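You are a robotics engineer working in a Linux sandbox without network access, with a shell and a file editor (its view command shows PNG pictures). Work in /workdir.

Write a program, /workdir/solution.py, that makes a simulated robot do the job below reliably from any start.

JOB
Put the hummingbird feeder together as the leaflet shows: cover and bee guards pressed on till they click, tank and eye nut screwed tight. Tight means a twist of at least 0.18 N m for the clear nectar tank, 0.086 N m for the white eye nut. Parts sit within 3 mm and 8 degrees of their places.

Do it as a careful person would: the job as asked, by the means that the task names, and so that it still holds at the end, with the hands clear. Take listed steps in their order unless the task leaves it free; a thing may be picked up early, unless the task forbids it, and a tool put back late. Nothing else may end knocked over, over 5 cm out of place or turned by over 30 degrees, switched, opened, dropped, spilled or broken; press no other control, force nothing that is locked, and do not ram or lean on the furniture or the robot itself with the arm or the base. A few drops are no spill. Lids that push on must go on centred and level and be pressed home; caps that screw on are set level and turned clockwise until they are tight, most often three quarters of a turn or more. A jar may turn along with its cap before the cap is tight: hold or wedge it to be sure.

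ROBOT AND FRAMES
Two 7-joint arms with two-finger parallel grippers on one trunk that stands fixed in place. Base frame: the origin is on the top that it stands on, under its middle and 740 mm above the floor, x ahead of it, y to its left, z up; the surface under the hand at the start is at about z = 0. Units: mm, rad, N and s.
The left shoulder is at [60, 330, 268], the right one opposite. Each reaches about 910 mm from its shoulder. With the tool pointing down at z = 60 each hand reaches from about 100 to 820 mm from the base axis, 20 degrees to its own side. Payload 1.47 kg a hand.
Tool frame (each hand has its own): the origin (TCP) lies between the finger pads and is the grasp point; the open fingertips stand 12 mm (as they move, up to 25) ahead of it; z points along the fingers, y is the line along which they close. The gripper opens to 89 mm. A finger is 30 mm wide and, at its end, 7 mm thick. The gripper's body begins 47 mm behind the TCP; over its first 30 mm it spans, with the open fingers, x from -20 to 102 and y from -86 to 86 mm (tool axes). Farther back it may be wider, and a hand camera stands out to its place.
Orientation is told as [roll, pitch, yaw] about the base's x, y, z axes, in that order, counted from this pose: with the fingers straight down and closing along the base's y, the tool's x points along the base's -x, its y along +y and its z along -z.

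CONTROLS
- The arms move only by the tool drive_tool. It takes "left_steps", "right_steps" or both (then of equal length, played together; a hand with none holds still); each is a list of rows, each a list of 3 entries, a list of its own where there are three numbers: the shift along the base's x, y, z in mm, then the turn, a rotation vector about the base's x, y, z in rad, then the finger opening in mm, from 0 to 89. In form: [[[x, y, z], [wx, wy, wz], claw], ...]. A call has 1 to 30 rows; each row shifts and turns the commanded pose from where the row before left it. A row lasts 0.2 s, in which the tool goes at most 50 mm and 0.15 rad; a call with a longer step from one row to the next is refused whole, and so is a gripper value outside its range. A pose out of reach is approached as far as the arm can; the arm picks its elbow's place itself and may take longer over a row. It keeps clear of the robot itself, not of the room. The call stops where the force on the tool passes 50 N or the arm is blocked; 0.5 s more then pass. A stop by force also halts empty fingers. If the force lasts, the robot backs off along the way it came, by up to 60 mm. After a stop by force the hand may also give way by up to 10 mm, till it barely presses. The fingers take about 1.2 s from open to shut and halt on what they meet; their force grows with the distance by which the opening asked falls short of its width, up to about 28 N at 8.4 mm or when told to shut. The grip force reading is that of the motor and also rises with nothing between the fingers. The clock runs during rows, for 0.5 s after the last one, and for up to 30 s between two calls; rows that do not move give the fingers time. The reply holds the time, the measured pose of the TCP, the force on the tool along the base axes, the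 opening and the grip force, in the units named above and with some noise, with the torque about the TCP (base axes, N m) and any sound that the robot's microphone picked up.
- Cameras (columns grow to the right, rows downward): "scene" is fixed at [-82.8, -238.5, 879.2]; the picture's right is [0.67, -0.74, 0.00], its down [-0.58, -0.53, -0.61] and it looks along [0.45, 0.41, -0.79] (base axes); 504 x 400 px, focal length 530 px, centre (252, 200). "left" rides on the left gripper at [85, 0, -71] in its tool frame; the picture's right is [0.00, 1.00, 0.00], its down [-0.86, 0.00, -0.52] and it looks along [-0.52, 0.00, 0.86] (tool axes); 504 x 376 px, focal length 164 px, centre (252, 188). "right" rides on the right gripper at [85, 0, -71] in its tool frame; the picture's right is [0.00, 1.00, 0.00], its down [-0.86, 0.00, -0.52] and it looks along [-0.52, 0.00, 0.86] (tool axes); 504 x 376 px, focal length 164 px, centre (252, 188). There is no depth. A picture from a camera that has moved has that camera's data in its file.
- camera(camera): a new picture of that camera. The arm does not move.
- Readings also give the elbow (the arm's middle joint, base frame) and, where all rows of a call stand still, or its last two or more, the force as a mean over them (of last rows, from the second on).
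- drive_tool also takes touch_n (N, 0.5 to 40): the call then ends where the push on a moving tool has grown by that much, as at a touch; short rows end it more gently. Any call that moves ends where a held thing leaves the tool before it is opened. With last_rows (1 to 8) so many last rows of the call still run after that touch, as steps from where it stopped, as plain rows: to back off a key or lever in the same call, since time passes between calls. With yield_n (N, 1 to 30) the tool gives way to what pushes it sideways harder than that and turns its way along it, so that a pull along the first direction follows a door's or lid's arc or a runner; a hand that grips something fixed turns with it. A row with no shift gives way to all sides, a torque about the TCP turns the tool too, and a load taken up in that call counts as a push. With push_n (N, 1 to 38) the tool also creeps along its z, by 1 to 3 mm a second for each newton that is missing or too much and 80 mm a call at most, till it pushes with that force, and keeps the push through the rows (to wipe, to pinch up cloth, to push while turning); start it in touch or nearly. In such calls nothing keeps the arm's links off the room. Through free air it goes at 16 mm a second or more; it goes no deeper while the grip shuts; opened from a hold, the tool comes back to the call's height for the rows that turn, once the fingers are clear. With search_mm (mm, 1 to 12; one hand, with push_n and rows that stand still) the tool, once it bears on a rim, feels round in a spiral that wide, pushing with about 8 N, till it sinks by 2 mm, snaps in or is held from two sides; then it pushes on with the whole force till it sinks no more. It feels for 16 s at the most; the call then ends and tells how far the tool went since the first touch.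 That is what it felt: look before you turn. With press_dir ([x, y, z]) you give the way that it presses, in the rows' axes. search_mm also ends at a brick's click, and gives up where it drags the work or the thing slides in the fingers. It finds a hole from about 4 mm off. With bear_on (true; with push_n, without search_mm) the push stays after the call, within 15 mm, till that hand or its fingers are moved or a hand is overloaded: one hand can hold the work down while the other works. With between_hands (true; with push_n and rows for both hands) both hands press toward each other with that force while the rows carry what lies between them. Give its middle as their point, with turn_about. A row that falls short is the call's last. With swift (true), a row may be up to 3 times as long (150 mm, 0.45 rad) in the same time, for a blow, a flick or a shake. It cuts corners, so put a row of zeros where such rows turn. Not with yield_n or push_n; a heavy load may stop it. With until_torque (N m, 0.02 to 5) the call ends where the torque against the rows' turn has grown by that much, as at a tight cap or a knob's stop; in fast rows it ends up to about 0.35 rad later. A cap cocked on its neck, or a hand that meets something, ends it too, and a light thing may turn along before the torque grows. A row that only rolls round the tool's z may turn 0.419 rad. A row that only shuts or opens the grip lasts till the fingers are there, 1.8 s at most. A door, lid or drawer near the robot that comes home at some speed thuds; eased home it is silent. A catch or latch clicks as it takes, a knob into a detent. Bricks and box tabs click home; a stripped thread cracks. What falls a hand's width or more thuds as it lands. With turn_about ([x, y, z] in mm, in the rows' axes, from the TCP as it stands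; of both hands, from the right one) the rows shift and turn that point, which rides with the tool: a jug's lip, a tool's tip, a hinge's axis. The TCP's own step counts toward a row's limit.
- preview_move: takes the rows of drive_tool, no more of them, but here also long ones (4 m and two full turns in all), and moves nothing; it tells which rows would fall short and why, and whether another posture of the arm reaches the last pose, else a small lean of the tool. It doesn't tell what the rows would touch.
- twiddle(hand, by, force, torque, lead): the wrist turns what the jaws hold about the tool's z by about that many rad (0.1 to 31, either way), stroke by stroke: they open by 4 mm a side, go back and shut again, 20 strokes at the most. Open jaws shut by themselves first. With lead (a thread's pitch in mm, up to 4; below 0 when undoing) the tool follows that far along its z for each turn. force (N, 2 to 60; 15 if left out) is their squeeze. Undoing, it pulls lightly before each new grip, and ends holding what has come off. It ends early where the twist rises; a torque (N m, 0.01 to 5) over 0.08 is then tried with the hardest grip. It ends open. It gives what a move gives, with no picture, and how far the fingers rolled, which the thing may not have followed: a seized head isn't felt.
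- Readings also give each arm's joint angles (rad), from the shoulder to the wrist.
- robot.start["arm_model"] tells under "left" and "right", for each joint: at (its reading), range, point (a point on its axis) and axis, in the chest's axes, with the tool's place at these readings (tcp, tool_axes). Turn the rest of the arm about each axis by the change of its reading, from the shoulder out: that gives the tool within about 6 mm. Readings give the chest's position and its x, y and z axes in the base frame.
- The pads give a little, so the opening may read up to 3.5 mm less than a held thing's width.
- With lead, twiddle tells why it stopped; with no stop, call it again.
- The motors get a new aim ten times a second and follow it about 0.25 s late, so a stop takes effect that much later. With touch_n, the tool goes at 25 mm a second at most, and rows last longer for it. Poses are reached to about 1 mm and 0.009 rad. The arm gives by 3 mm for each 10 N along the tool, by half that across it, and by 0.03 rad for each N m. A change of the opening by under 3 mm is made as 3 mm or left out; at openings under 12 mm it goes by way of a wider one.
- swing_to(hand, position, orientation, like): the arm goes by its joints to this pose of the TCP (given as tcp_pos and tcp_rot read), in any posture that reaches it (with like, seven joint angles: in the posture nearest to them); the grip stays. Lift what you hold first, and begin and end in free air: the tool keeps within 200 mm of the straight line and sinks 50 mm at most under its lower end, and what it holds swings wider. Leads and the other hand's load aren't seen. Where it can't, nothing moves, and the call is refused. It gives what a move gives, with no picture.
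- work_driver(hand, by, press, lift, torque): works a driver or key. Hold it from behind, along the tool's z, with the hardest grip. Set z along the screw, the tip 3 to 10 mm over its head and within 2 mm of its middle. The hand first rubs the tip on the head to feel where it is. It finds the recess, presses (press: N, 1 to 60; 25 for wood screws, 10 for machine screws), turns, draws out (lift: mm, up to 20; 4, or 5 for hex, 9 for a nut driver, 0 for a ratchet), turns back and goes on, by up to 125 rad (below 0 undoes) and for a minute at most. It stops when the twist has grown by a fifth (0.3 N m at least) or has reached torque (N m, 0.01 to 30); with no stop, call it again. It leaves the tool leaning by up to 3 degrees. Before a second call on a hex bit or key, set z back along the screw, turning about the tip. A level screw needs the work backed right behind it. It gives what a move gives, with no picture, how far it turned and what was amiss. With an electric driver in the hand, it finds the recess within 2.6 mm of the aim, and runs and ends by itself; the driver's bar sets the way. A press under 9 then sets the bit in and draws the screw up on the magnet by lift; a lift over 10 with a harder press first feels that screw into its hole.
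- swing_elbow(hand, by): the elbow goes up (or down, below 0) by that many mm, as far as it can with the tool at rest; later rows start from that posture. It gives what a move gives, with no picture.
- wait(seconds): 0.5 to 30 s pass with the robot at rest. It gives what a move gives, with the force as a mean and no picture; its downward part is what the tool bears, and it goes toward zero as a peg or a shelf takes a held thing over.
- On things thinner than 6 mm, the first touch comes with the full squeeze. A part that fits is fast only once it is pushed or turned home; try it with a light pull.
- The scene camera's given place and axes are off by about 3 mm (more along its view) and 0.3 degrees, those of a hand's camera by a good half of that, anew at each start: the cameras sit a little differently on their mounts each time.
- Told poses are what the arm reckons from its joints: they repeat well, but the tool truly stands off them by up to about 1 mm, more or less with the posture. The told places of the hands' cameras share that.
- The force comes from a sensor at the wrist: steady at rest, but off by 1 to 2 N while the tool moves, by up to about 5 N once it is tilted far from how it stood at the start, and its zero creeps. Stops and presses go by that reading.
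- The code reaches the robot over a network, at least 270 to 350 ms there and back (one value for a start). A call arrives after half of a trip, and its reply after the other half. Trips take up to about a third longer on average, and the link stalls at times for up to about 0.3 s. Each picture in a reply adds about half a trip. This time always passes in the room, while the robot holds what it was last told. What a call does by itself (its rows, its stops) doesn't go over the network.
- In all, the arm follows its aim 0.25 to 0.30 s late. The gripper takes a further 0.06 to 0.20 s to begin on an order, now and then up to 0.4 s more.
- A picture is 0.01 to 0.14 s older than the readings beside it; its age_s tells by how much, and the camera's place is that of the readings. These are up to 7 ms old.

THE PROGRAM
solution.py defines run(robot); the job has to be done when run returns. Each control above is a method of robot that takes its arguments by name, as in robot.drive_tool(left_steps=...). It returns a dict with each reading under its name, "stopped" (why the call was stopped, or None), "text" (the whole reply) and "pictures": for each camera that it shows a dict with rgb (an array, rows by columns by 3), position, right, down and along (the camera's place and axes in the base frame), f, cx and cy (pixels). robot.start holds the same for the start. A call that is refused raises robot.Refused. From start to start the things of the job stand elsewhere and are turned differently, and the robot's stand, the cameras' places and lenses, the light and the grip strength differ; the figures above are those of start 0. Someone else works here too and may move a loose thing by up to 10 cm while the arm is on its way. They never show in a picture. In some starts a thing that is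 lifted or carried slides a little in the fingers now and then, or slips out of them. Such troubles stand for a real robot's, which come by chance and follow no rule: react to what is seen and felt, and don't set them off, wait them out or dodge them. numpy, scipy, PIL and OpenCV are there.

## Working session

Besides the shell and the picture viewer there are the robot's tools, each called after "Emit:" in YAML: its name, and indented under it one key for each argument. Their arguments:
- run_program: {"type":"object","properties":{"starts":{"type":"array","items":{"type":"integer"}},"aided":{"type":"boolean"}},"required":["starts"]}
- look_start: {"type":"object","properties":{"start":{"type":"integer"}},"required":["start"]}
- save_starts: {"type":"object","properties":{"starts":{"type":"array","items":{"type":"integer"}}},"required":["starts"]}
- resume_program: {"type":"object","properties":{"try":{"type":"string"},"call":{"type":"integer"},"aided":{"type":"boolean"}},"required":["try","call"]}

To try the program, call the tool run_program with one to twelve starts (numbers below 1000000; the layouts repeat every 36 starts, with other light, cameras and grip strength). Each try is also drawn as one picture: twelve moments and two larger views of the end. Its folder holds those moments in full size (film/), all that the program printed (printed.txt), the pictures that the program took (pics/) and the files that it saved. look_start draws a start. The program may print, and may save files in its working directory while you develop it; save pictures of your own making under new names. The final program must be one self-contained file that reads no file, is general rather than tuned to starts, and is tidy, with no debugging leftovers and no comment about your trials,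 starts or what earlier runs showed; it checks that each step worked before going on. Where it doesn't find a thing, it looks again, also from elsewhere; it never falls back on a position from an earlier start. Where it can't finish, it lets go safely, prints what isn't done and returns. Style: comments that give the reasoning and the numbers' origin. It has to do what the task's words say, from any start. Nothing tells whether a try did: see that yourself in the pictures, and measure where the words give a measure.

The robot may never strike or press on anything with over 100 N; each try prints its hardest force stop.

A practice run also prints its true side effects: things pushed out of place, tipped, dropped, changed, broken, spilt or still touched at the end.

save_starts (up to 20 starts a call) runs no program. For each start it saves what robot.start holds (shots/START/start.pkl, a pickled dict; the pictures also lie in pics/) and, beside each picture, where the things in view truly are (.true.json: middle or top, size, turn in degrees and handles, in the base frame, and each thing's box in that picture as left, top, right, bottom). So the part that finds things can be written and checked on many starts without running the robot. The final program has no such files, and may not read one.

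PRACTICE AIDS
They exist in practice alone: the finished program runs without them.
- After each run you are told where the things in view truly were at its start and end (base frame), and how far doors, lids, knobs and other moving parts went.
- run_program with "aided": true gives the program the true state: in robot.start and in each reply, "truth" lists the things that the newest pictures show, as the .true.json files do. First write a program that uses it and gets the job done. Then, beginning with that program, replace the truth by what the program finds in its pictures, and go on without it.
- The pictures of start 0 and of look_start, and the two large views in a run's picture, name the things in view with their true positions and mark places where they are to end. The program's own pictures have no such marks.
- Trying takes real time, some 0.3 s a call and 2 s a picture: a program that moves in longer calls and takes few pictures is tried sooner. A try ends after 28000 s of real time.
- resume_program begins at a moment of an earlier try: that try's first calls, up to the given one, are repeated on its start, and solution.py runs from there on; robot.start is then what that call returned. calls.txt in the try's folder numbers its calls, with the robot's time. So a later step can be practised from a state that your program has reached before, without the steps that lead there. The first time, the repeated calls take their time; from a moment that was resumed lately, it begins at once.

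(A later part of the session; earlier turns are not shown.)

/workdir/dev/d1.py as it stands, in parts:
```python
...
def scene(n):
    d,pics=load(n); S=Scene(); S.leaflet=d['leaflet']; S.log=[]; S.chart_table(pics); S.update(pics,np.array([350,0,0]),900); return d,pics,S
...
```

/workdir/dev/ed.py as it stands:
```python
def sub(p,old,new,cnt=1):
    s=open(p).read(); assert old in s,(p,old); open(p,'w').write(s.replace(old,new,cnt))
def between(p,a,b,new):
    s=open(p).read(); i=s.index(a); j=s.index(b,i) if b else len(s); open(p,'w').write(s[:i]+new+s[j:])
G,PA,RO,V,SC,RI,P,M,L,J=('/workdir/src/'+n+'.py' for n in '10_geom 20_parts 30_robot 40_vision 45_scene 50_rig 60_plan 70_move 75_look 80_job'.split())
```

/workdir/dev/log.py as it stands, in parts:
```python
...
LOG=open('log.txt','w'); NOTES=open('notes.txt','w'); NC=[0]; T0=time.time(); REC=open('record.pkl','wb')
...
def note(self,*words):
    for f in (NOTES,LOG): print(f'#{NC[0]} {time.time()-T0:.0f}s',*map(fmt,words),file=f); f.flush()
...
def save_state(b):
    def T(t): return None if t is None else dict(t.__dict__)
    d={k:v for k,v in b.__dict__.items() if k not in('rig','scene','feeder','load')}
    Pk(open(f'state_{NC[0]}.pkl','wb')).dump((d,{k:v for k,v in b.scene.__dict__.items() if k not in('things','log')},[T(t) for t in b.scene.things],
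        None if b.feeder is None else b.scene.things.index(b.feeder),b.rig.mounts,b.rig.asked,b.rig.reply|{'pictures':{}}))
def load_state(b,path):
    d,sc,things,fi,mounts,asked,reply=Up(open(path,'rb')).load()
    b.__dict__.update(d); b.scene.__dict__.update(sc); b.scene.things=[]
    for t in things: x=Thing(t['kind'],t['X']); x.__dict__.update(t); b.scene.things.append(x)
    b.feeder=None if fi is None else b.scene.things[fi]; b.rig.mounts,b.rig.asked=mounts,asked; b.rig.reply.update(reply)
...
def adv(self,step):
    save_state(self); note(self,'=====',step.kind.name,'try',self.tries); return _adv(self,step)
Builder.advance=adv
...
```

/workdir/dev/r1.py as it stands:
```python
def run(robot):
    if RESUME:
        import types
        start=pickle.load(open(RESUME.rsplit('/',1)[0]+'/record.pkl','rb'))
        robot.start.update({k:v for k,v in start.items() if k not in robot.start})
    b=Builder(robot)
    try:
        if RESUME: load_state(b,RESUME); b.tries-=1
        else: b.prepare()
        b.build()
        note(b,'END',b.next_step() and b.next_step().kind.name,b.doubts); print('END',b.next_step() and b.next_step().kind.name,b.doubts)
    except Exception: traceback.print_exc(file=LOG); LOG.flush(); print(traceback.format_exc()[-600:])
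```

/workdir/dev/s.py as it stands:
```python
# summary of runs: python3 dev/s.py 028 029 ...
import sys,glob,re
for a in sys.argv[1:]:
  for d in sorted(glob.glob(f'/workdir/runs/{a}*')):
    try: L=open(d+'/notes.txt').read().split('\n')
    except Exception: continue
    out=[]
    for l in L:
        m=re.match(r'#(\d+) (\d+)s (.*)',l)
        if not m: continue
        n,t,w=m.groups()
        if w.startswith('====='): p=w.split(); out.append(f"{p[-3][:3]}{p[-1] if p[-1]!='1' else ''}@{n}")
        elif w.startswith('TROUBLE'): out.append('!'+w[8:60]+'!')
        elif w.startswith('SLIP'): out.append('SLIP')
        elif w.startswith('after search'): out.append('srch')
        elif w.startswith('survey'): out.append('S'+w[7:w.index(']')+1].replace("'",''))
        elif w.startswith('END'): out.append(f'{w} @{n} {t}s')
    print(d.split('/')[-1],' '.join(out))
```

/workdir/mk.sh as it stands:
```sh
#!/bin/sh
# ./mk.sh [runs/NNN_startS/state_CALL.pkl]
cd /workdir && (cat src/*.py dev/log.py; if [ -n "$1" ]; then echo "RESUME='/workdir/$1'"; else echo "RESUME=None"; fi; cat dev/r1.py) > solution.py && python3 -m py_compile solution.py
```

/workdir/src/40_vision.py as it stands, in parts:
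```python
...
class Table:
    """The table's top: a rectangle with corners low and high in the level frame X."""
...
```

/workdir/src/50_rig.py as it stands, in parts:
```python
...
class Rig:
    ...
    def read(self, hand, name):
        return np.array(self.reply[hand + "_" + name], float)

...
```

Emit:
run_program:
  starts: [1,6,7,10,11,12,14,17]

```text
start 1: the program ran to its end; ended at 76 s after 45 calls; force stops 0; side effects: none; picture: runs/030_start1/film.png
truly, at the start (base frame, mm): feeder basin middle [425.0, -39.0, 12.0], turned 80.0 degrees; green perch middle [432.0, -220.0, 8.0], turned 65.0 degrees; white feeder flower middle [338.0, -255.0, 6.0], turned -161.0 degrees; green perch middle [158.0, -67.0, 8.0], turned -73.0 degrees; white feeder flower middle [507.0, -226.0, 6.0], turned -95.0 degrees; green perch middle [401.0, -329.0, 8.0], turned 97.0 degrees; white feeder flower middle [347.0, -439.0, 6.0], turned 104.0 degrees; green perch middle [492.0, -301.0, 8.0], turned 33.0 degrees; white feeder flower middle [507.0, -443.0, 6.0], turned -23.0 degrees; red rain hat middle [515.0, 182.0, 15.0], turned 154.0 degrees; green ant moat middle [565.0, 312.0, 11.0], turned -40.0 degrees; feeder cover middle [163.0, 144.0, 16.0], turned 111.0 degrees; yellow bee guard middle [548.0, -334.0, 8.0], turned -168.0 degrees; yellow bee guard middle [105.0, -201.0, 8.0], turned 16.0 degrees; yellow bee guard middle [215.0, -32.0, 8.0], turned -149.0 degrees; yellow bee guard middle [313.0, -118.0, 8.0], turned -125.0 degrees
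truly, at the end (base frame, mm): feeder basin middle [425.0, -39.0, 12.0], turned 80.0 degrees; green perch middle [432.0, -220.0, 8.0], turned 65.0 degrees; white feeder flower middle [338.0, -255.0, 6.0], turned -161.0 degrees; green perch middle [158.0, -67.0, 8.0], turned -73.0 degrees; white feeder flower middle [507.0, -226.0, 6.0], turned -95.0 degrees; green perch middle [401.0, -329.0, 8.0], turned 97.0 degrees; white feeder flower middle [347.0, -439.0, 6.0], turned 104.0 degrees; green perch middle [492.0, -301.0, 8.0], turned 33.0 degrees; white feeder flower middle [507.0, -443.0, 6.0], turned -23.0 degrees; red rain hat middle [515.0, 182.0, 15.0], turned 154.0 degrees; green ant moat middle [565.0, 312.0, 11.0], turned -40.0 degrees; feeder cover middle [163.0, 144.0, 16.0], turned 111.0 degrees; yellow bee guard middle [548.0, -334.0, 8.0], turned -168.0 degrees; yellow bee guard middle [105.0, -201.0, 8.0], turned 16.0 degrees; yellow bee guard middle [215.0, -32.0, 8.0], turned -149.0 degrees; yellow bee guard middle [313.0, -118.0, 8.0], turned -125.0 degrees
k:v for k,v in b.scene.__dict__.items() if k not in('things','log')},[T(t) for t in b.scene.things],
    ~~~~~~~~~~~~~~~~~~~~~~~~~~~~~~~~~~~~~~~~^^^^^^^^^^^^^^^^^^^^^^^^^^^^^^^^^^^^^^^^^^^^^^^^^^^^^^^^^^^^^^^^^^^^^^^^^^^^^^^^^^^^^^^^^^^^^^^^^^^^^^^^^
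        None if b.feeder is None else b.scene.things.index(b.feeder),b.rig.mounts,b.rig.asked,b.rig.reply|{'pictures':{}}))
        ^^^^^^^^^^^^^^^^^^^^^^^^^^^^^^^^^^^^^^^^^^^^^^^^^^^^^^^^^^^^^^^^^^^^^^^^^^^^^^^^^^^^^^^^^^^^^^^^^^^^^^^^^^^^^^^^^^^
_pickle.PicklingError: Can't pickle <class '<run_path>.Table'>: import of module '<run_path>' failed

start 6: the program ran to its end; ended at 67 s after 44 calls; force stops 0; side effects: none; picture: runs/030_start6/film.png
truly, at the start (base frame, mm): feeder basin middle [344.0, -151.0, 12.0], turned -99.0 degrees; green perch middle [370.0, -316.0, 8.0], turned 95.0 degrees; white feeder flower middle [346.0, -481.0, 6.0], turned 179.0 degrees; green perch middle [480.0, -267.0, 8.0], turned -110.0 degrees; white feeder flower middle [195.0, -82.0, 6.0], turned -70.0 degrees; green perch middle [209.0, -97.0, 8.0], turned 25.0 degrees; white feeder flower middle [137.0, -392.0, 6.0], turned 27.0 degrees; green perch middle [512.0, -383.0, 8.0], turned 42.0 degrees; white feeder flower middle [417.0, -498.0, 6.0], turned -150.0 degrees; red rain hat middle [522.0, 87.0, 15.0], turned -69.0 degrees; green ant moat middle [366.0, 207.0, 11.0], turned 89.0 degrees; feeder cover middle [306.0, 60.0, 16.0], turned -86.0 degrees; yellow bee guard middle [307.0, -267.0, 8.0], turned 122.0 degrees; yellow bee guard middle [217.0, -178.0, 8.0], turned -83.0 degrees; yellow bee guard middle [379.0, -261.0, 8.0], turned 1.0 degrees; yellow bee guard middle [584.0, -520.0, 8.0], turned 124.0 degrees
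truly, at the end (base frame, mm): feeder basin middle [344.0, -151.0, 12.0], turned -99.0 degrees; green perch middle [370.0, -316.0, 8.0], turned 95.0 degrees; white feeder flower middle [346.0, -481.0, 6.0], turned 179.0 degrees; green perch middle [480.0, -267.0, 8.0], turned -110.0 degrees; white feeder flower middle [195.0, -82.0, 6.0], turned -70.0 degrees; green perch middle [209.0, -97.0, 8.0], turned 25.0 degrees; white feeder flower middle [137.0, -392.0, 6.0], turned 27.0 degrees; green perch middle [512.0, -383.0, 8.0], turned 42.0 degrees; white feeder flower middle [417.0, -498.0, 6.0], turned -150.0 degrees; red rain hat middle [522.0, 87.0, 15.0], turned -69.0 degrees; green ant moat middle [366.0, 207.0, 11.0], turned 89.0 degrees; feeder cover middle [306.0, 60.0, 16.0], turned -86.0 degrees; yellow bee guard middle [307.0, -267.0, 8.0], turned 122.0 degrees; yellow bee guard middle [217.0, -178.0, 8.0], turned -83.0 degrees; yellow bee guard middle [379.0, -261.0, 8.0], turned 1.0 degrees; yellow bee guard middle [584.0, -520.0, 8.0], turned 124.0 degrees
k:v for k,v in b.scene.__dict__.items() if k not in('things','log')},[T(t) for t in b.scene.things],
    ~~~~~~~~~~~~~~~~~~~~~~~~~~~~~~~~~~~~~~~~^^^^^^^^^^^^^^^^^^^^^^^^^^^^^^^^^^^^^^^^^^^^^^^^^^^^^^^^^^^^^^^^^^^^^^^^^^^^^^^^^^^^^^^^^^^^^^^^^^^^^^^^^
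        None if b.feeder is None else b.scene.things.index(b.feeder),b.rig.mounts,b.rig.asked,b.rig.reply|{'pictures':{}}))
        ^^^^^^^^^^^^^^^^^^^^^^^^^^^^^^^^^^^^^^^^^^^^^^^^^^^^^^^^^^^^^^^^^^^^^^^^^^^^^^^^^^^^^^^^^^^^^^^^^^^^^^^^^^^^^^^^^^^
_pickle.PicklingError: Can't pickle <class '<run_path>.Table'>: import of module '<run_path>' failed

start 7: the program ran to its end; ended at 79 s after 46 calls; force stops 0; side effects: none; picture: runs/030_start7/film.png
truly, at the start (base frame, mm): feeder basin middle [456.0, -62.0, 12.0], turned 121.0 degrees; green perch middle [206.0, -88.0, 8.0], turned -10.0 degrees; white feeder flower middle [330.0, -402.0, 6.0], turned 44.0 degrees; green perch middle [541.0, -402.0, 8.0], turned -34.0 degrees; white feeder flower middle [550.0, -490.0, 6.0], turned 114.0 degrees; green perch middle [412.0, -344.0, 8.0], turned 14.0 degrees; white feeder flower middle [467.0, -214.0, 6.0], turned 88.0 degrees; green perch middle [379.0, -293.0, 8.0], turned -106.0 degrees; white feeder flower middle [413.0, -446.0, 6.0], turned -164.0 degrees; red rain hat middle [471.0, 236.0, 15.0], turned -101.0 degrees; green ant moat middle [252.0, 479.0, 11.0], turned 66.0 degrees; feeder cover middle [248.0, 231.0, 16.0], turned 106.0 degrees; yellow bee guard middle [392.0, 105.0, 8.0], turned -159.0 degrees; yellow bee guard middle [314.0, 3.0, 8.0], turned -173.0 degrees; yellow bee guard middle [156.0, -274.0, 8.0], turned 176.0 degrees; yellow bee guard middle [260.0, -110.0, 8.0], turned 64.0 degrees
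truly, at the end (base frame, mm): feeder basin middle [456.0, -62.0, 12.0], turned 121.0 degrees; green perch middle [206.0, -88.0, 8.0], turned -10.0 degrees; white feeder flower middle [330.0, -402.0, 6.0], turned 44.0 degrees; green perch middle [541.0, -402.0, 8.0], turned -34.0 degrees; white feeder flower middle [550.0, -490.0, 6.0], turned 114.0 degrees; green perch middle [412.0, -344.0, 8.0], turned 14.0 degrees; white feeder flower middle [467.0, -214.0, 6.0], turned 88.0 degrees; green perch middle [379.0, -293.0, 8.0], turned -106.0 degrees; white feeder flower middle [413.0, -446.0, 6.0], turned -164.0 degrees; red rain hat middle [471.0, 236.0, 15.0], turned -101.0 degrees; green ant moat middle [252.0, 479.0, 11.0], turned 66.0 degrees; feeder cover middle [248.0, 231.0, 16.0], turned 106.0 degrees; yellow bee guard middle [392.0, 105.0, 8.0], turned -159.0 degrees; yellow bee guard middle [314.0, 3.0, 8.0], turned -173.0 degrees; yellow bee guard middle [156.0, -274.0, 8.0], turned 176.0 degrees; yellow bee guard middle [260.0, -110.0, 8.0], turned 64.0 degrees
k:v for k,v in b.scene.__dict__.items() if k not in('things','log')},[T(t) for t in b.scene.things],
    ~~~~~~~~~~~~~~~~~~~~~~~~~~~~~~~~~~~~~~~~^^^^^^^^^^^^^^^^^^^^^^^^^^^^^^^^^^^^^^^^^^^^^^^^^^^^^^^^^^^^^^^^^^^^^^^^^^^^^^^^^^^^^^^^^^^^^^^^^^^^^^^^^
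        None if b.feeder is None else b.scene.things.index(b.feeder),b.rig.mounts,b.rig.asked,b.rig.reply|{'pictures':{}}))
        ^^^^^^^^^^^^^^^^^^^^^^^^^^^^^^^^^^^^^^^^^^^^^^^^^^^^^^^^^^^^^^^^^^^^^^^^^^^^^^^^^^^^^^^^^^^^^^^^^^^^^^^^^^^^^^^^^^^
_pickle.PicklingError: Can't pickle <class '<run_path>.Table'>: import of module '<run_path>' failed

start 10: the program ran to its end; ended at 58 s after 36 calls; force stops 0; side effects: none; picture: runs/030_start10/film.png
truly, at the start (base frame, mm): feeder basin middle [556.0, 48.0, 12.0], turned -11.0 degrees; green perch middle [210.0, -85.0, 8.0], turned -40.0 degrees; white feeder flower middle [682.0, 103.0, 6.0], turned -108.0 degrees; green perch middle [448.0, -80.0, 8.0], turned 58.0 degrees; white feeder flower middle [406.0, -180.0, 6.0], turned 102.0 degrees; green perch middle [224.0, 163.0, 8.0], turned -58.0 degrees; white feeder flower middle [334.0, -49.0, 6.0], turned -159.0 degrees; green perch middle [405.0, 40.0, 13.0], turned 13.0 degrees; white feeder flower middle [532.0, -106.0, 6.0], turned -134.0 degrees; red rain hat middle [846.0, -161.0, 15.0], turned 162.0 degrees; green ant moat middle [865.0, 306.0, 11.0], turned -7.0 degrees; feeder cover middle [815.0, 45.0, 16.0], turned 180.0 degrees; yellow bee guard middle [473.0, -182.0, 8.0], turned 126.0 degrees; yellow bee guard middle [451.0, 223.0, 8.0], turned -36.0 degrees; yellow bee guard middle [425.0, -25.0, 8.0], turned -127.0 degrees; yellow bee guard middle [364.0, 291.0, 8.0], turned -42.0 degrees
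truly, at the end (base frame, mm): feeder basin middle [556.0, 48.0, 12.0], turned -11.0 degrees; green perch middle [210.0, -85.0, 8.0], turned -40.0 degrees; white feeder flower middle [682.0, 103.0, 6.0], turned -108.0 degrees; green perch middle [448.0, -80.0, 8.0], turned 58.0 degrees; white feeder flower middle [406.0, -180.0, 6.0], turned 102.0 degrees; green perch middle [224.0, 163.0, 8.0], turned -58.0 degrees; white feeder flower middle [334.0, -49.0, 6.0], turned -159.0 degrees; green perch middle [405.0, 40.0, 13.0], turned 13.0 degrees; white feeder flower middle [532.0, -106.0, 6.0], turned -134.0 degrees; red rain hat middle [846.0, -161.0, 15.0], turned 162.0 degrees; green ant moat middle [865.0, 306.0, 11.0], turned -7.0 degrees; feeder cover middle [815.0, 45.0, 16.0], turned 180.0 degrees; yellow bee guard middle [473.0, -182.0, 8.0], turned 126.0 degrees; yellow bee guard middle [451.0, 223.0, 8.0], turned -36.0 degrees; yellow bee guard middle [425.0, -25.0, 8.0], turned -127.0 degrees; yellow bee guard middle [364.0, 291.0, 8.0], turned -42.0 degrees
k:v for k,v in b.scene.__dict__.items() if k not in('things','log')},[T(t) for t in b.scene.things],
    ~~~~~~~~~~~~~~~~~~~~~~~~~~~~~~~~~~~~~~~~^^^^^^^^^^^^^^^^^^^^^^^^^^^^^^^^^^^^^^^^^^^^^^^^^^^^^^^^^^^^^^^^^^^^^^^^^^^^^^^^^^^^^^^^^^^^^^^^^^^^^^^^^
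        None if b.feeder is None else b.scene.things.index(b.feeder),b.rig.mounts,b.rig.asked,b.rig.reply|{'pictures':{}}))
        ^^^^^^^^^^^^^^^^^^^^^^^^^^^^^^^^^^^^^^^^^^^^^^^^^^^^^^^^^^^^^^^^^^^^^^^^^^^^^^^^^^^^^^^^^^^^^^^^^^^^^^^^^^^^^^^^^^^
_pickle.PicklingError: Can't pickle <class '<run_path>.Table'>: import of module '<run_path>' failed

start 11: the program ran to its end; ended at 77 s after 47 calls; force stops 0; side effects: none; picture: runs/030_start11/film.png
truly, at the start (base frame, mm): feeder basin middle [340.0, 78.0, 12.0], turned 8.0 degrees; green perch middle [444.0, 22.0, 8.0], turned 160.0 degrees; white feeder flower middle [292.0, -29.0, 6.0], turned -79.0 degrees; green perch middle [402.0, -275.0, 8.0], turned 157.0 degrees; white feeder flower middle [221.0, 116.0, 6.0], turned -138.0 degrees; green perch middle [200.0, -434.0, 8.0], turned -129.0 degrees; white feeder flower middle [167.0, -328.0, 6.0], turned -83.0 degrees; green perch middle [383.0, -109.0, 8.0], turned -34.0 degrees; white feeder flower middle [355.0, -423.0, 6.0], turned -78.0 degrees; red rain hat middle [626.0, 281.0, 15.0], turned -3.0 degrees; green ant moat middle [224.0, 498.0, 11.0], turned -110.0 degrees; feeder cover middle [303.0, 258.0, 16.0], turned -96.0 degrees; yellow bee guard middle [508.0, 133.0, 8.0], turned -85.0 degrees; yellow bee guard middle [464.0, 124.0, 8.0], turned -90.0 degrees; yellow bee guard middle [337.0, -209.0, 8.0], turned 133.0 degrees; yellow bee guard middle [542.0, -348.0, 8.0], turned 33.0 degrees
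truly, at the end (base frame, mm): feeder basin middle [340.0, 78.0, 12.0], turned 8.0 degrees; green perch middle [444.0, 22.0, 8.0], turned 160.0 degrees; white feeder flower middle [292.0, -29.0, 6.0], turned -79.0 degrees; green perch middle [402.0, -275.0, 8.0], turned 157.0 degrees; white feeder flower middle [221.0, 116.0, 6.0], turned -138.0 degrees; green perch middle [200.0, -434.0, 8.0], turned -129.0 degrees; white feeder flower middle [167.0, -328.0, 6.0], turned -83.0 degrees; green perch middle [383.0, -109.0, 8.0], turned -34.0 degrees; white feeder flower middle [355.0, -423.0, 6.0], turned -78.0 degrees; red rain hat middle [626.0, 281.0, 15.0], turned -3.0 degrees; green ant moat middle [224.0, 498.0, 11.0], turned -110.0 degrees; feeder cover middle [303.0, 258.0, 16.0], turned -96.0 degrees; yellow bee guard middle [508.0, 133.0, 8.0], turned -85.0 degrees; yellow bee guard middle [464.0, 124.0, 8.0], turned -90.0 degrees; yellow bee guard middle [337.0, -209.0, 8.0], turned 133.0 degrees; yellow bee guard middle [542.0, -348.0, 8.0], turned 33.0 degrees
k:v for k,v in b.scene.__dict__.items() if k not in('things','log')},[T(t) for t in b.scene.things],
    ~~~~~~~~~~~~~~~~~~~~~~~~~~~~~~~~~~~~~~~~^^^^^^^^^^^^^^^^^^^^^^^^^^^^^^^^^^^^^^^^^^^^^^^^^^^^^^^^^^^^^^^^^^^^^^^^^^^^^^^^^^^^^^^^^^^^^^^^^^^^^^^^^
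        None if b.feeder is None else b.scene.things.index(b.feeder),b.rig.mounts,b.rig.asked,b.rig.reply|{'pictures':{}}))
        ^^^^^^^^^^^^^^^^^^^^^^^^^^^^^^^^^^^^^^^^^^^^^^^^^^^^^^^^^^^^^^^^^^^^^^^^^^^^^^^^^^^^^^^^^^^^^^^^^^^^^^^^^^^^^^^^^^^
_pickle.PicklingError: Can't pickle <class '<run_path>.Table'>: import of module '<run_path>' failed

start 12: the program ran to its end; ended at 71 s after 44 calls; force stops 0; side effects: none; picture: runs/030_start12/film.png
truly, at the start (base frame, mm): feeder basin middle [452.0, -209.0, 12.0], turned 80.0 degrees; green perch middle [475.0, -408.0, 8.0], turned 9.0 degrees; white feeder flower middle [300.0, -729.0, 6.0], turned -88.0 degrees; green perch middle [337.0, -553.0, 8.0], turned -111.0 degrees; white feeder flower middle [231.0, -731.0, 6.0], turned -10.0 degrees; green perch middle [460.0, -654.0, 8.0], turned -159.0 degrees; white feeder flower middle [313.0, -344.0, 6.0], turned -157.0 degrees; green perch middle [324.0, -266.0, 8.0], turned 141.0 degrees; white feeder flower middle [382.0, -393.0, 6.0], turned 126.0 degrees; red rain hat middle [484.0, -24.0, 15.0], turned -70.0 degrees; green ant moat middle [358.0, -36.0, 11.0], turned 145.0 degrees; feeder cover middle [196.0, -88.0, 16.0], turned -36.0 degrees; yellow bee guard middle [302.0, -673.0, 8.0], turned -164.0 degrees; yellow bee guard middle [487.0, -579.0, 8.0], turned -50.0 degrees; yellow bee guard middle [157.0, -307.0, 8.0], turned -17.0 degrees; yellow bee guard middle [101.0, -415.0, 8.0], turned -130.0 degrees
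truly, at the end (base frame, mm): feeder basin middle [452.0, -209.0, 12.0], turned 80.0 degrees; green perch middle [475.0, -408.0, 8.0], turned 9.0 degrees; white feeder flower middle [300.0, -729.0, 6.0], turned -88.0 degrees; green perch middle [337.0, -553.0, 8.0], turned -111.0 degrees; white feeder flower middle [231.0, -731.0, 6.0], turned -10.0 degrees; green perch middle [460.0, -654.0, 8.0], turned -159.0 degrees; white feeder flower middle [313.0, -344.0, 6.0], turned -157.0 degrees; green perch middle [324.0, -266.0, 8.0], turned 141.0 degrees; white feeder flower middle [382.0, -393.0, 6.0], turned 126.0 degrees; red rain hat middle [484.0, -24.0, 15.0], turned -70.0 degrees; green ant moat middle [358.0, -36.0, 11.0], turned 145.0 degrees; feeder cover middle [196.0, -88.0, 16.0], turned -36.0 degrees; yellow bee guard middle [302.0, -673.0, 8.0], turned -164.0 degrees; yellow bee guard middle [487.0, -579.0, 8.0], turned -50.0 degrees; yellow bee guard middle [157.0, -307.0, 8.0], turned -17.0 degrees; yellow bee guard middle [101.0, -415.0, 8.0], turned -130.0 degrees
k:v for k,v in b.scene.__dict__.items() if k not in('things','log')},[T(t) for t in b.scene.things],
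    ~~~~~~~~~~~~~~~~~~~~~~~~~~~~~~~~~~~~~~~~^^^^^^^^^^^^^^^^^^^^^^^^^^^^^^^^^^^^^^^^^^^^^^^^^^^^^^^^^^^^^^^^^^^^^^^^^^^^^^^^^^^^^^^^^^^^^^^^^^^^^^^^^
        None if b.feeder is None else b.scene.things.index(b.feeder),b.rig.mounts,b.rig.asked,b.rig.reply|{'pictures':{}}))
        ^^^^^^^^^^^^^^^^^^^^^^^^^^^^^^^^^^^^^^^^^^^^^^^^^^^^^^^^^^^^^^^^^^^^^^^^^^^^^^^^^^^^^^^^^^^^^^^^^^^^^^^^^^^^^^^^^^^
_pickle.PicklingError: Can't pickle <class '<run_path>.Table'>: import of module '<run_path>' failed

start 14: the program ran to its end; ended at 66 s after 37 calls; force stops 0; side effects: none; picture: runs/030_start14/film.png
truly, at the start (base frame, mm): feeder basin middle [444.0, -225.0, 12.0], turned 56.0 degrees; green perch middle [568.0, -345.0, 8.0], turned -61.0 degrees; white feeder flower middle [707.0, -288.0, 6.0], turned 125.0 degrees; green perch middle [777.0, -456.0, 8.0], turned 16.0 degrees; white feeder flower middle [591.0, -213.0, 6.0], turned 127.0 degrees; green perch middle [639.0, -391.0, 8.0], turned 31.0 degrees; white feeder flower middle [660.0, -472.0, 6.0], turned -89.0 degrees; green perch middle [322.0, -376.0, 8.0], turned -151.0 degrees; white feeder flower middle [405.0, -514.0, 6.0], turned 41.0 degrees; red rain hat middle [360.0, 13.0, 15.0], turned -122.0 degrees; green ant moat middle [120.0, 136.0, 11.0], turned 38.0 degrees; feeder cover middle [138.0, -103.0, 16.0], turned 111.0 degrees; yellow bee guard middle [828.0, -416.0, 8.0], turned 99.0 degrees; yellow bee guard middle [535.0, -389.0, 8.0], turned -151.0 degrees; yellow bee guard middle [530.0, -102.0, 8.0], turned 172.0 degrees; yellow bee guard middle [481.0, -612.0, 8.0], turned 6.0 degrees
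truly, at the end (base frame, mm): feeder basin middle [444.0, -225.0, 12.0], turned 56.0 degrees; green perch middle [568.0, -345.0, 8.0], turned -61.0 degrees; white feeder flower middle [707.0, -288.0, 6.0], turned 125.0 degrees; green perch middle [777.0, -456.0, 8.0], turned 16.0 degrees; white feeder flower middle [591.0, -213.0, 6.0], turned 127.0 degrees; green perch middle [639.0, -391.0, 8.0], turned 31.0 degrees; white feeder flower middle [660.0, -472.0, 6.0], turned -89.0 degrees; green perch middle [322.0, -376.0, 8.0], turned -151.0 degrees; white feeder flower middle [405.0, -514.0, 6.0], turned 41.0 degrees; red rain hat middle [360.0, 13.0, 15.0], turned -122.0 degrees; green ant moat middle [120.0, 136.0, 11.0], turned 38.0 degrees; feeder cover middle [138.0, -103.0, 16.0], turned 111.0 degrees; yellow bee guard middle [828.0, -416.0, 8.0], turned 99.0 degrees; yellow bee guard middle [535.0, -389.0, 8.0], turned -151.0 degrees; yellow bee guard middle [530.0, -102.0, 8.0], turned 172.0 degrees; yellow bee guard middle [481.0, -612.0, 8.0], turned 6.0 degrees
k:v for k,v in b.scene.__dict__.items() if k not in('things','log')},[T(t) for t in b.scene.things],
    ~~~~~~~~~~~~~~~~~~~~~~~~~~~~~~~~~~~~~~~~^^^^^^^^^^^^^^^^^^^^^^^^^^^^^^^^^^^^^^^^^^^^^^^^^^^^^^^^^^^^^^^^^^^^^^^^^^^^^^^^^^^^^^^^^^^^^^^^^^^^^^^^^
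        None if b.feeder is None else b.scene.things.index(b.feeder),b.rig.mounts,b.rig.asked,b.rig.reply|{'pictures':{}}))
        ^^^^^^^^^^^^^^^^^^^^^^^^^^^^^^^^^^^^^^^^^^^^^^^^^^^^^^^^^^^^^^^^^^^^^^^^^^^^^^^^^^^^^^^^^^^^^^^^^^^^^^^^^^^^^^^^^^^
_pickle.PicklingError: Can't pickle <class '<run_path>.Table'>: import of module '<run_path>' failed

start 17: the program ran to its end; ended at 70 s after 44 calls; force stops 0; side effects: none; picture: runs/030_start17/film.png
truly, at the start (base frame, mm): feeder basin middle [385.0, -65.0, 12.0], turned -100.0 degrees; green perch middle [387.0, -421.0, 8.0], turned 51.0 degrees; white feeder flower middle [469.0, -347.0, 6.0], turned 101.0 degrees; green perch middle [380.0, -536.0, 8.0], turned -166.0 degrees; white feeder flower middle [505.0, -582.0, 6.0], turned 171.0 degrees; green perch middle [408.0, -200.0, 8.0], turned -179.0 degrees; white feeder flower middle [513.0, -171.0, 6.0], turned 11.0 degrees; green perch middle [229.0, -540.0, 10.0], turned 58.0 degrees; white feeder flower middle [532.0, -515.0, 6.0], turned 115.0 degrees; red rain hat middle [607.0, 31.0, 15.0], turned 51.0 degrees; green ant moat middle [321.0, 145.0, 11.0], turned -118.0 degrees; feeder cover middle [190.0, -18.0, 16.0], turned -107.0 degrees; yellow bee guard middle [457.0, -479.0, 8.0], turned -72.0 degrees; yellow bee guard middle [530.0, -368.0, 8.0], turned -90.0 degrees; yellow bee guard middle [149.0, -379.0, 8.0], turned -133.0 degrees; yellow bee guard middle [515.0, -334.0, 8.0], turned -160.0 degrees
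truly, at the end (base frame, mm): feeder basin middle [385.0, -65.0, 12.0], turned -100.0 degrees; green perch middle [387.0, -421.0, 8.0], turned 51.0 degrees; white feeder flower middle [469.0, -347.0, 6.0], turned 101.0 degrees; green perch middle [380.0, -536.0, 8.0], turned -166.0 degrees; white feeder flower middle [505.0, -582.0, 6.0], turned 171.0 degrees; green perch middle [408.0, -200.0, 8.0], turned -179.0 degrees; white feeder flower middle [513.0, -171.0, 6.0], turned 11.0 degrees; green perch middle [229.0, -540.0, 10.0], turned 58.0 degrees; white feeder flower middle [532.0, -515.0, 6.0], turned 115.0 degrees; red rain hat middle [607.0, 31.0, 15.0], turned 51.0 degrees; green ant moat middle [321.0, 145.0, 11.0], turned -118.0 degrees; feeder cover middle [190.0, -18.0, 16.0], turned -107.0 degrees; yellow bee guard middle [457.0, -479.0, 8.0], turned -72.0 degrees; yellow bee guard middle [530.0, -368.0, 8.0], turned -90.0 degrees; yellow bee guard middle [149.0, -379.0, 8.0], turned -133.0 degrees; yellow bee guard middle [515.0, -334.0, 8.0], turned -160.0 degrees
k:v for k,v in b.scene.__dict__.items() if k not in('things','log')},[T(t) for t in b.scene.things],
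    ~~~~~~~~~~~~~~~~~~~~~~~~~~~~~~~~~~~~~~~~^^^^^^^^^^^^^^^^^^^^^^^^^^^^^^^^^^^^^^^^^^^^^^^^^^^^^^^^^^^^^^^^^^^^^^^^^^^^^^^^^^^^^^^^^^^^^^^^^^^^^^^^^
        None if b.feeder is None else b.scene.things.index(b.feeder),b.rig.mounts,b.rig.asked,b.rig.reply|{'pictures':{}}))
        ^^^^^^^^^^^^^^^^^^^^^^^^^^^^^^^^^^^^^^^^^^^^^^^^^^^^^^^^^^^^^^^^^^^^^^^^^^^^^^^^^^^^^^^^^^^^^^^^^^^^^^^^^^^^^^^^^^^
_pickle.PicklingError: Can't pickle <class '<run_path>.Table'>: import of module '<run_path>' failed
```

```bash
cd /workdir && python3 - <<'E'
exec(open('dev/ed.py').read())
p='dev/log.py'
sub(p,"{k:v for k,v in b.scene.__dict__.items() if k not in('things','log')}","{k:(v.__dict__ if k=='table' else v) for k,v in b.scene.__dict__.items() if k not in('things','log')}")
sub(p,"b.scene.things=[]\n","b.scene.things=[]; b.scene.table=Table(**sc['table'])\n")
sub(p,"    save_state(self); note(","    try: save_state(self)\n    except Exception: traceback.print_exc(file=LOG)\n    note(")
E
./mk.sh; python3 dev/s.py 030; cat /tmp/mem.txt; grep -h survey runs/030*/notes.txt | cut -c1-260
```

```text
030_start1 S[]
030_start10 S[]
030_start11 S[]
030_start12 S[]
030_start14 S[]
030_start17 S[]
030_start6 S[]
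030_start7 S[]
09:57:22 356 3627 1.11
09:58:22 1039 2945 0.73
09:59:22 400 3584 4.52
#45 67s survey [] bar0:0.80 blo0:0.63 hat0:0.93 bas0:0.86 cov0:0.77 flo0:0.82 flo0:0.81 flo0:0.81 flo0:0.80 nut1:0.74 tan1:0.63 per0:0.67 per0:0.64 moa0:0.62 per0:0.56 per0:0.50 gua0:0.63 gua0:0.61 gua0:0.61 gua0:0.54
#36 42s survey [] bar0:0.75 blo0:0.32 cov0:0.61 bas0:0.59 hat0:0.58 flo0:0.55 flo0:0.53 flo0:0.47 tan1:0.43 flo0:0.43 nut1:0.42 moa0:0.76 per0:0.58 per0:0.47 per0:0.44 per3:0.41 gua0:0.53 gua0:0.50 gua0:0.48 gua0:0.44
#47 74s survey [] bar0:0.71 blo0:0.53 hat0:0.89 cov0:0.66 bas0:0.60 flo0:0.83 flo0:0.79 flo0:0.75 nut1:0.64 tan1:0.52 flo0:0.46 per0:0.54 per0:0.54 per0:0.54 moa0:0.53 per0:0.51 gua0:0.68 gua0:0.66 gua0:0.61 gua0:0.45
#44 70s survey [] bar0:0.62 blo0:0.56 hat0:0.85 bas0:0.68 cov0:0.64 flo0:0.78 flo0:0.78 flo0:0.76 nut1:0.73 flo0:0.72 tan1:0.48 per0:0.66 per0:0.63 per0:0.56 per0:0.47 moa0:0.44 gua0:0.62 gua0:0.42 gua0:0.42 gua0:0.40
#37 68s survey [] bar0:0.79 blo0:0.56 hat0:0.79 cov0:0.68 bas0:0.61 tan1:0.80 flo0:0.75 flo0:0.73 flo0:0.69 flo0:0.54 nut0:0.48 per0:0.64 per0:0.62 per0:0.49 per0:0.45 moa0:0.42 gua0:0.67 gua0:0.66 gua0:0.66 gua0:0.65
#44 69s survey [] bar0:0.84 blo0:0.60 hat0:0.93 cov0:0.80 bas0:0.77 flo0:0.75 tan1:0.66 flo0:0.64 flo0:0.63 flo0:0.63 nut1:0.51 per0:0.62 moa0:0.61 per0:0.61 per0:0.57 per0:0.41 gua0:0.68 gua0:0.63 gua0:0.62 gua0:0.58
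#44 71s survey [] blo0:0.65 bar0:0.61 hat0:0.94 cov0:0.90 bas0:0.71 flo0:0.77 flo0:0.76 flo0:0.67 tan1:0.67 nut1:0.67 flo0:0.59 per0:0.65 per0:0.61 per0:0.61 moa0:0.57 per0:0.56 gua0:0.77 gua0:0.61 gua0:0.56 gua0:0.47
#46 75s survey [] bar0:0.66 blo0:0.65 hat0:0.94 cov0:0.80 bas0:0.78 nut1:0.78 flo0:0.76 flo0:0.75 tan1:0.74 flo0:0.71 flo0:0.70 moa0:0.71 per0:0.65 per0:0.62 per0:0.59 per0:0.59 gua0:0.70 gua0:0.68 gua0:0.62 gua0:0.53
```

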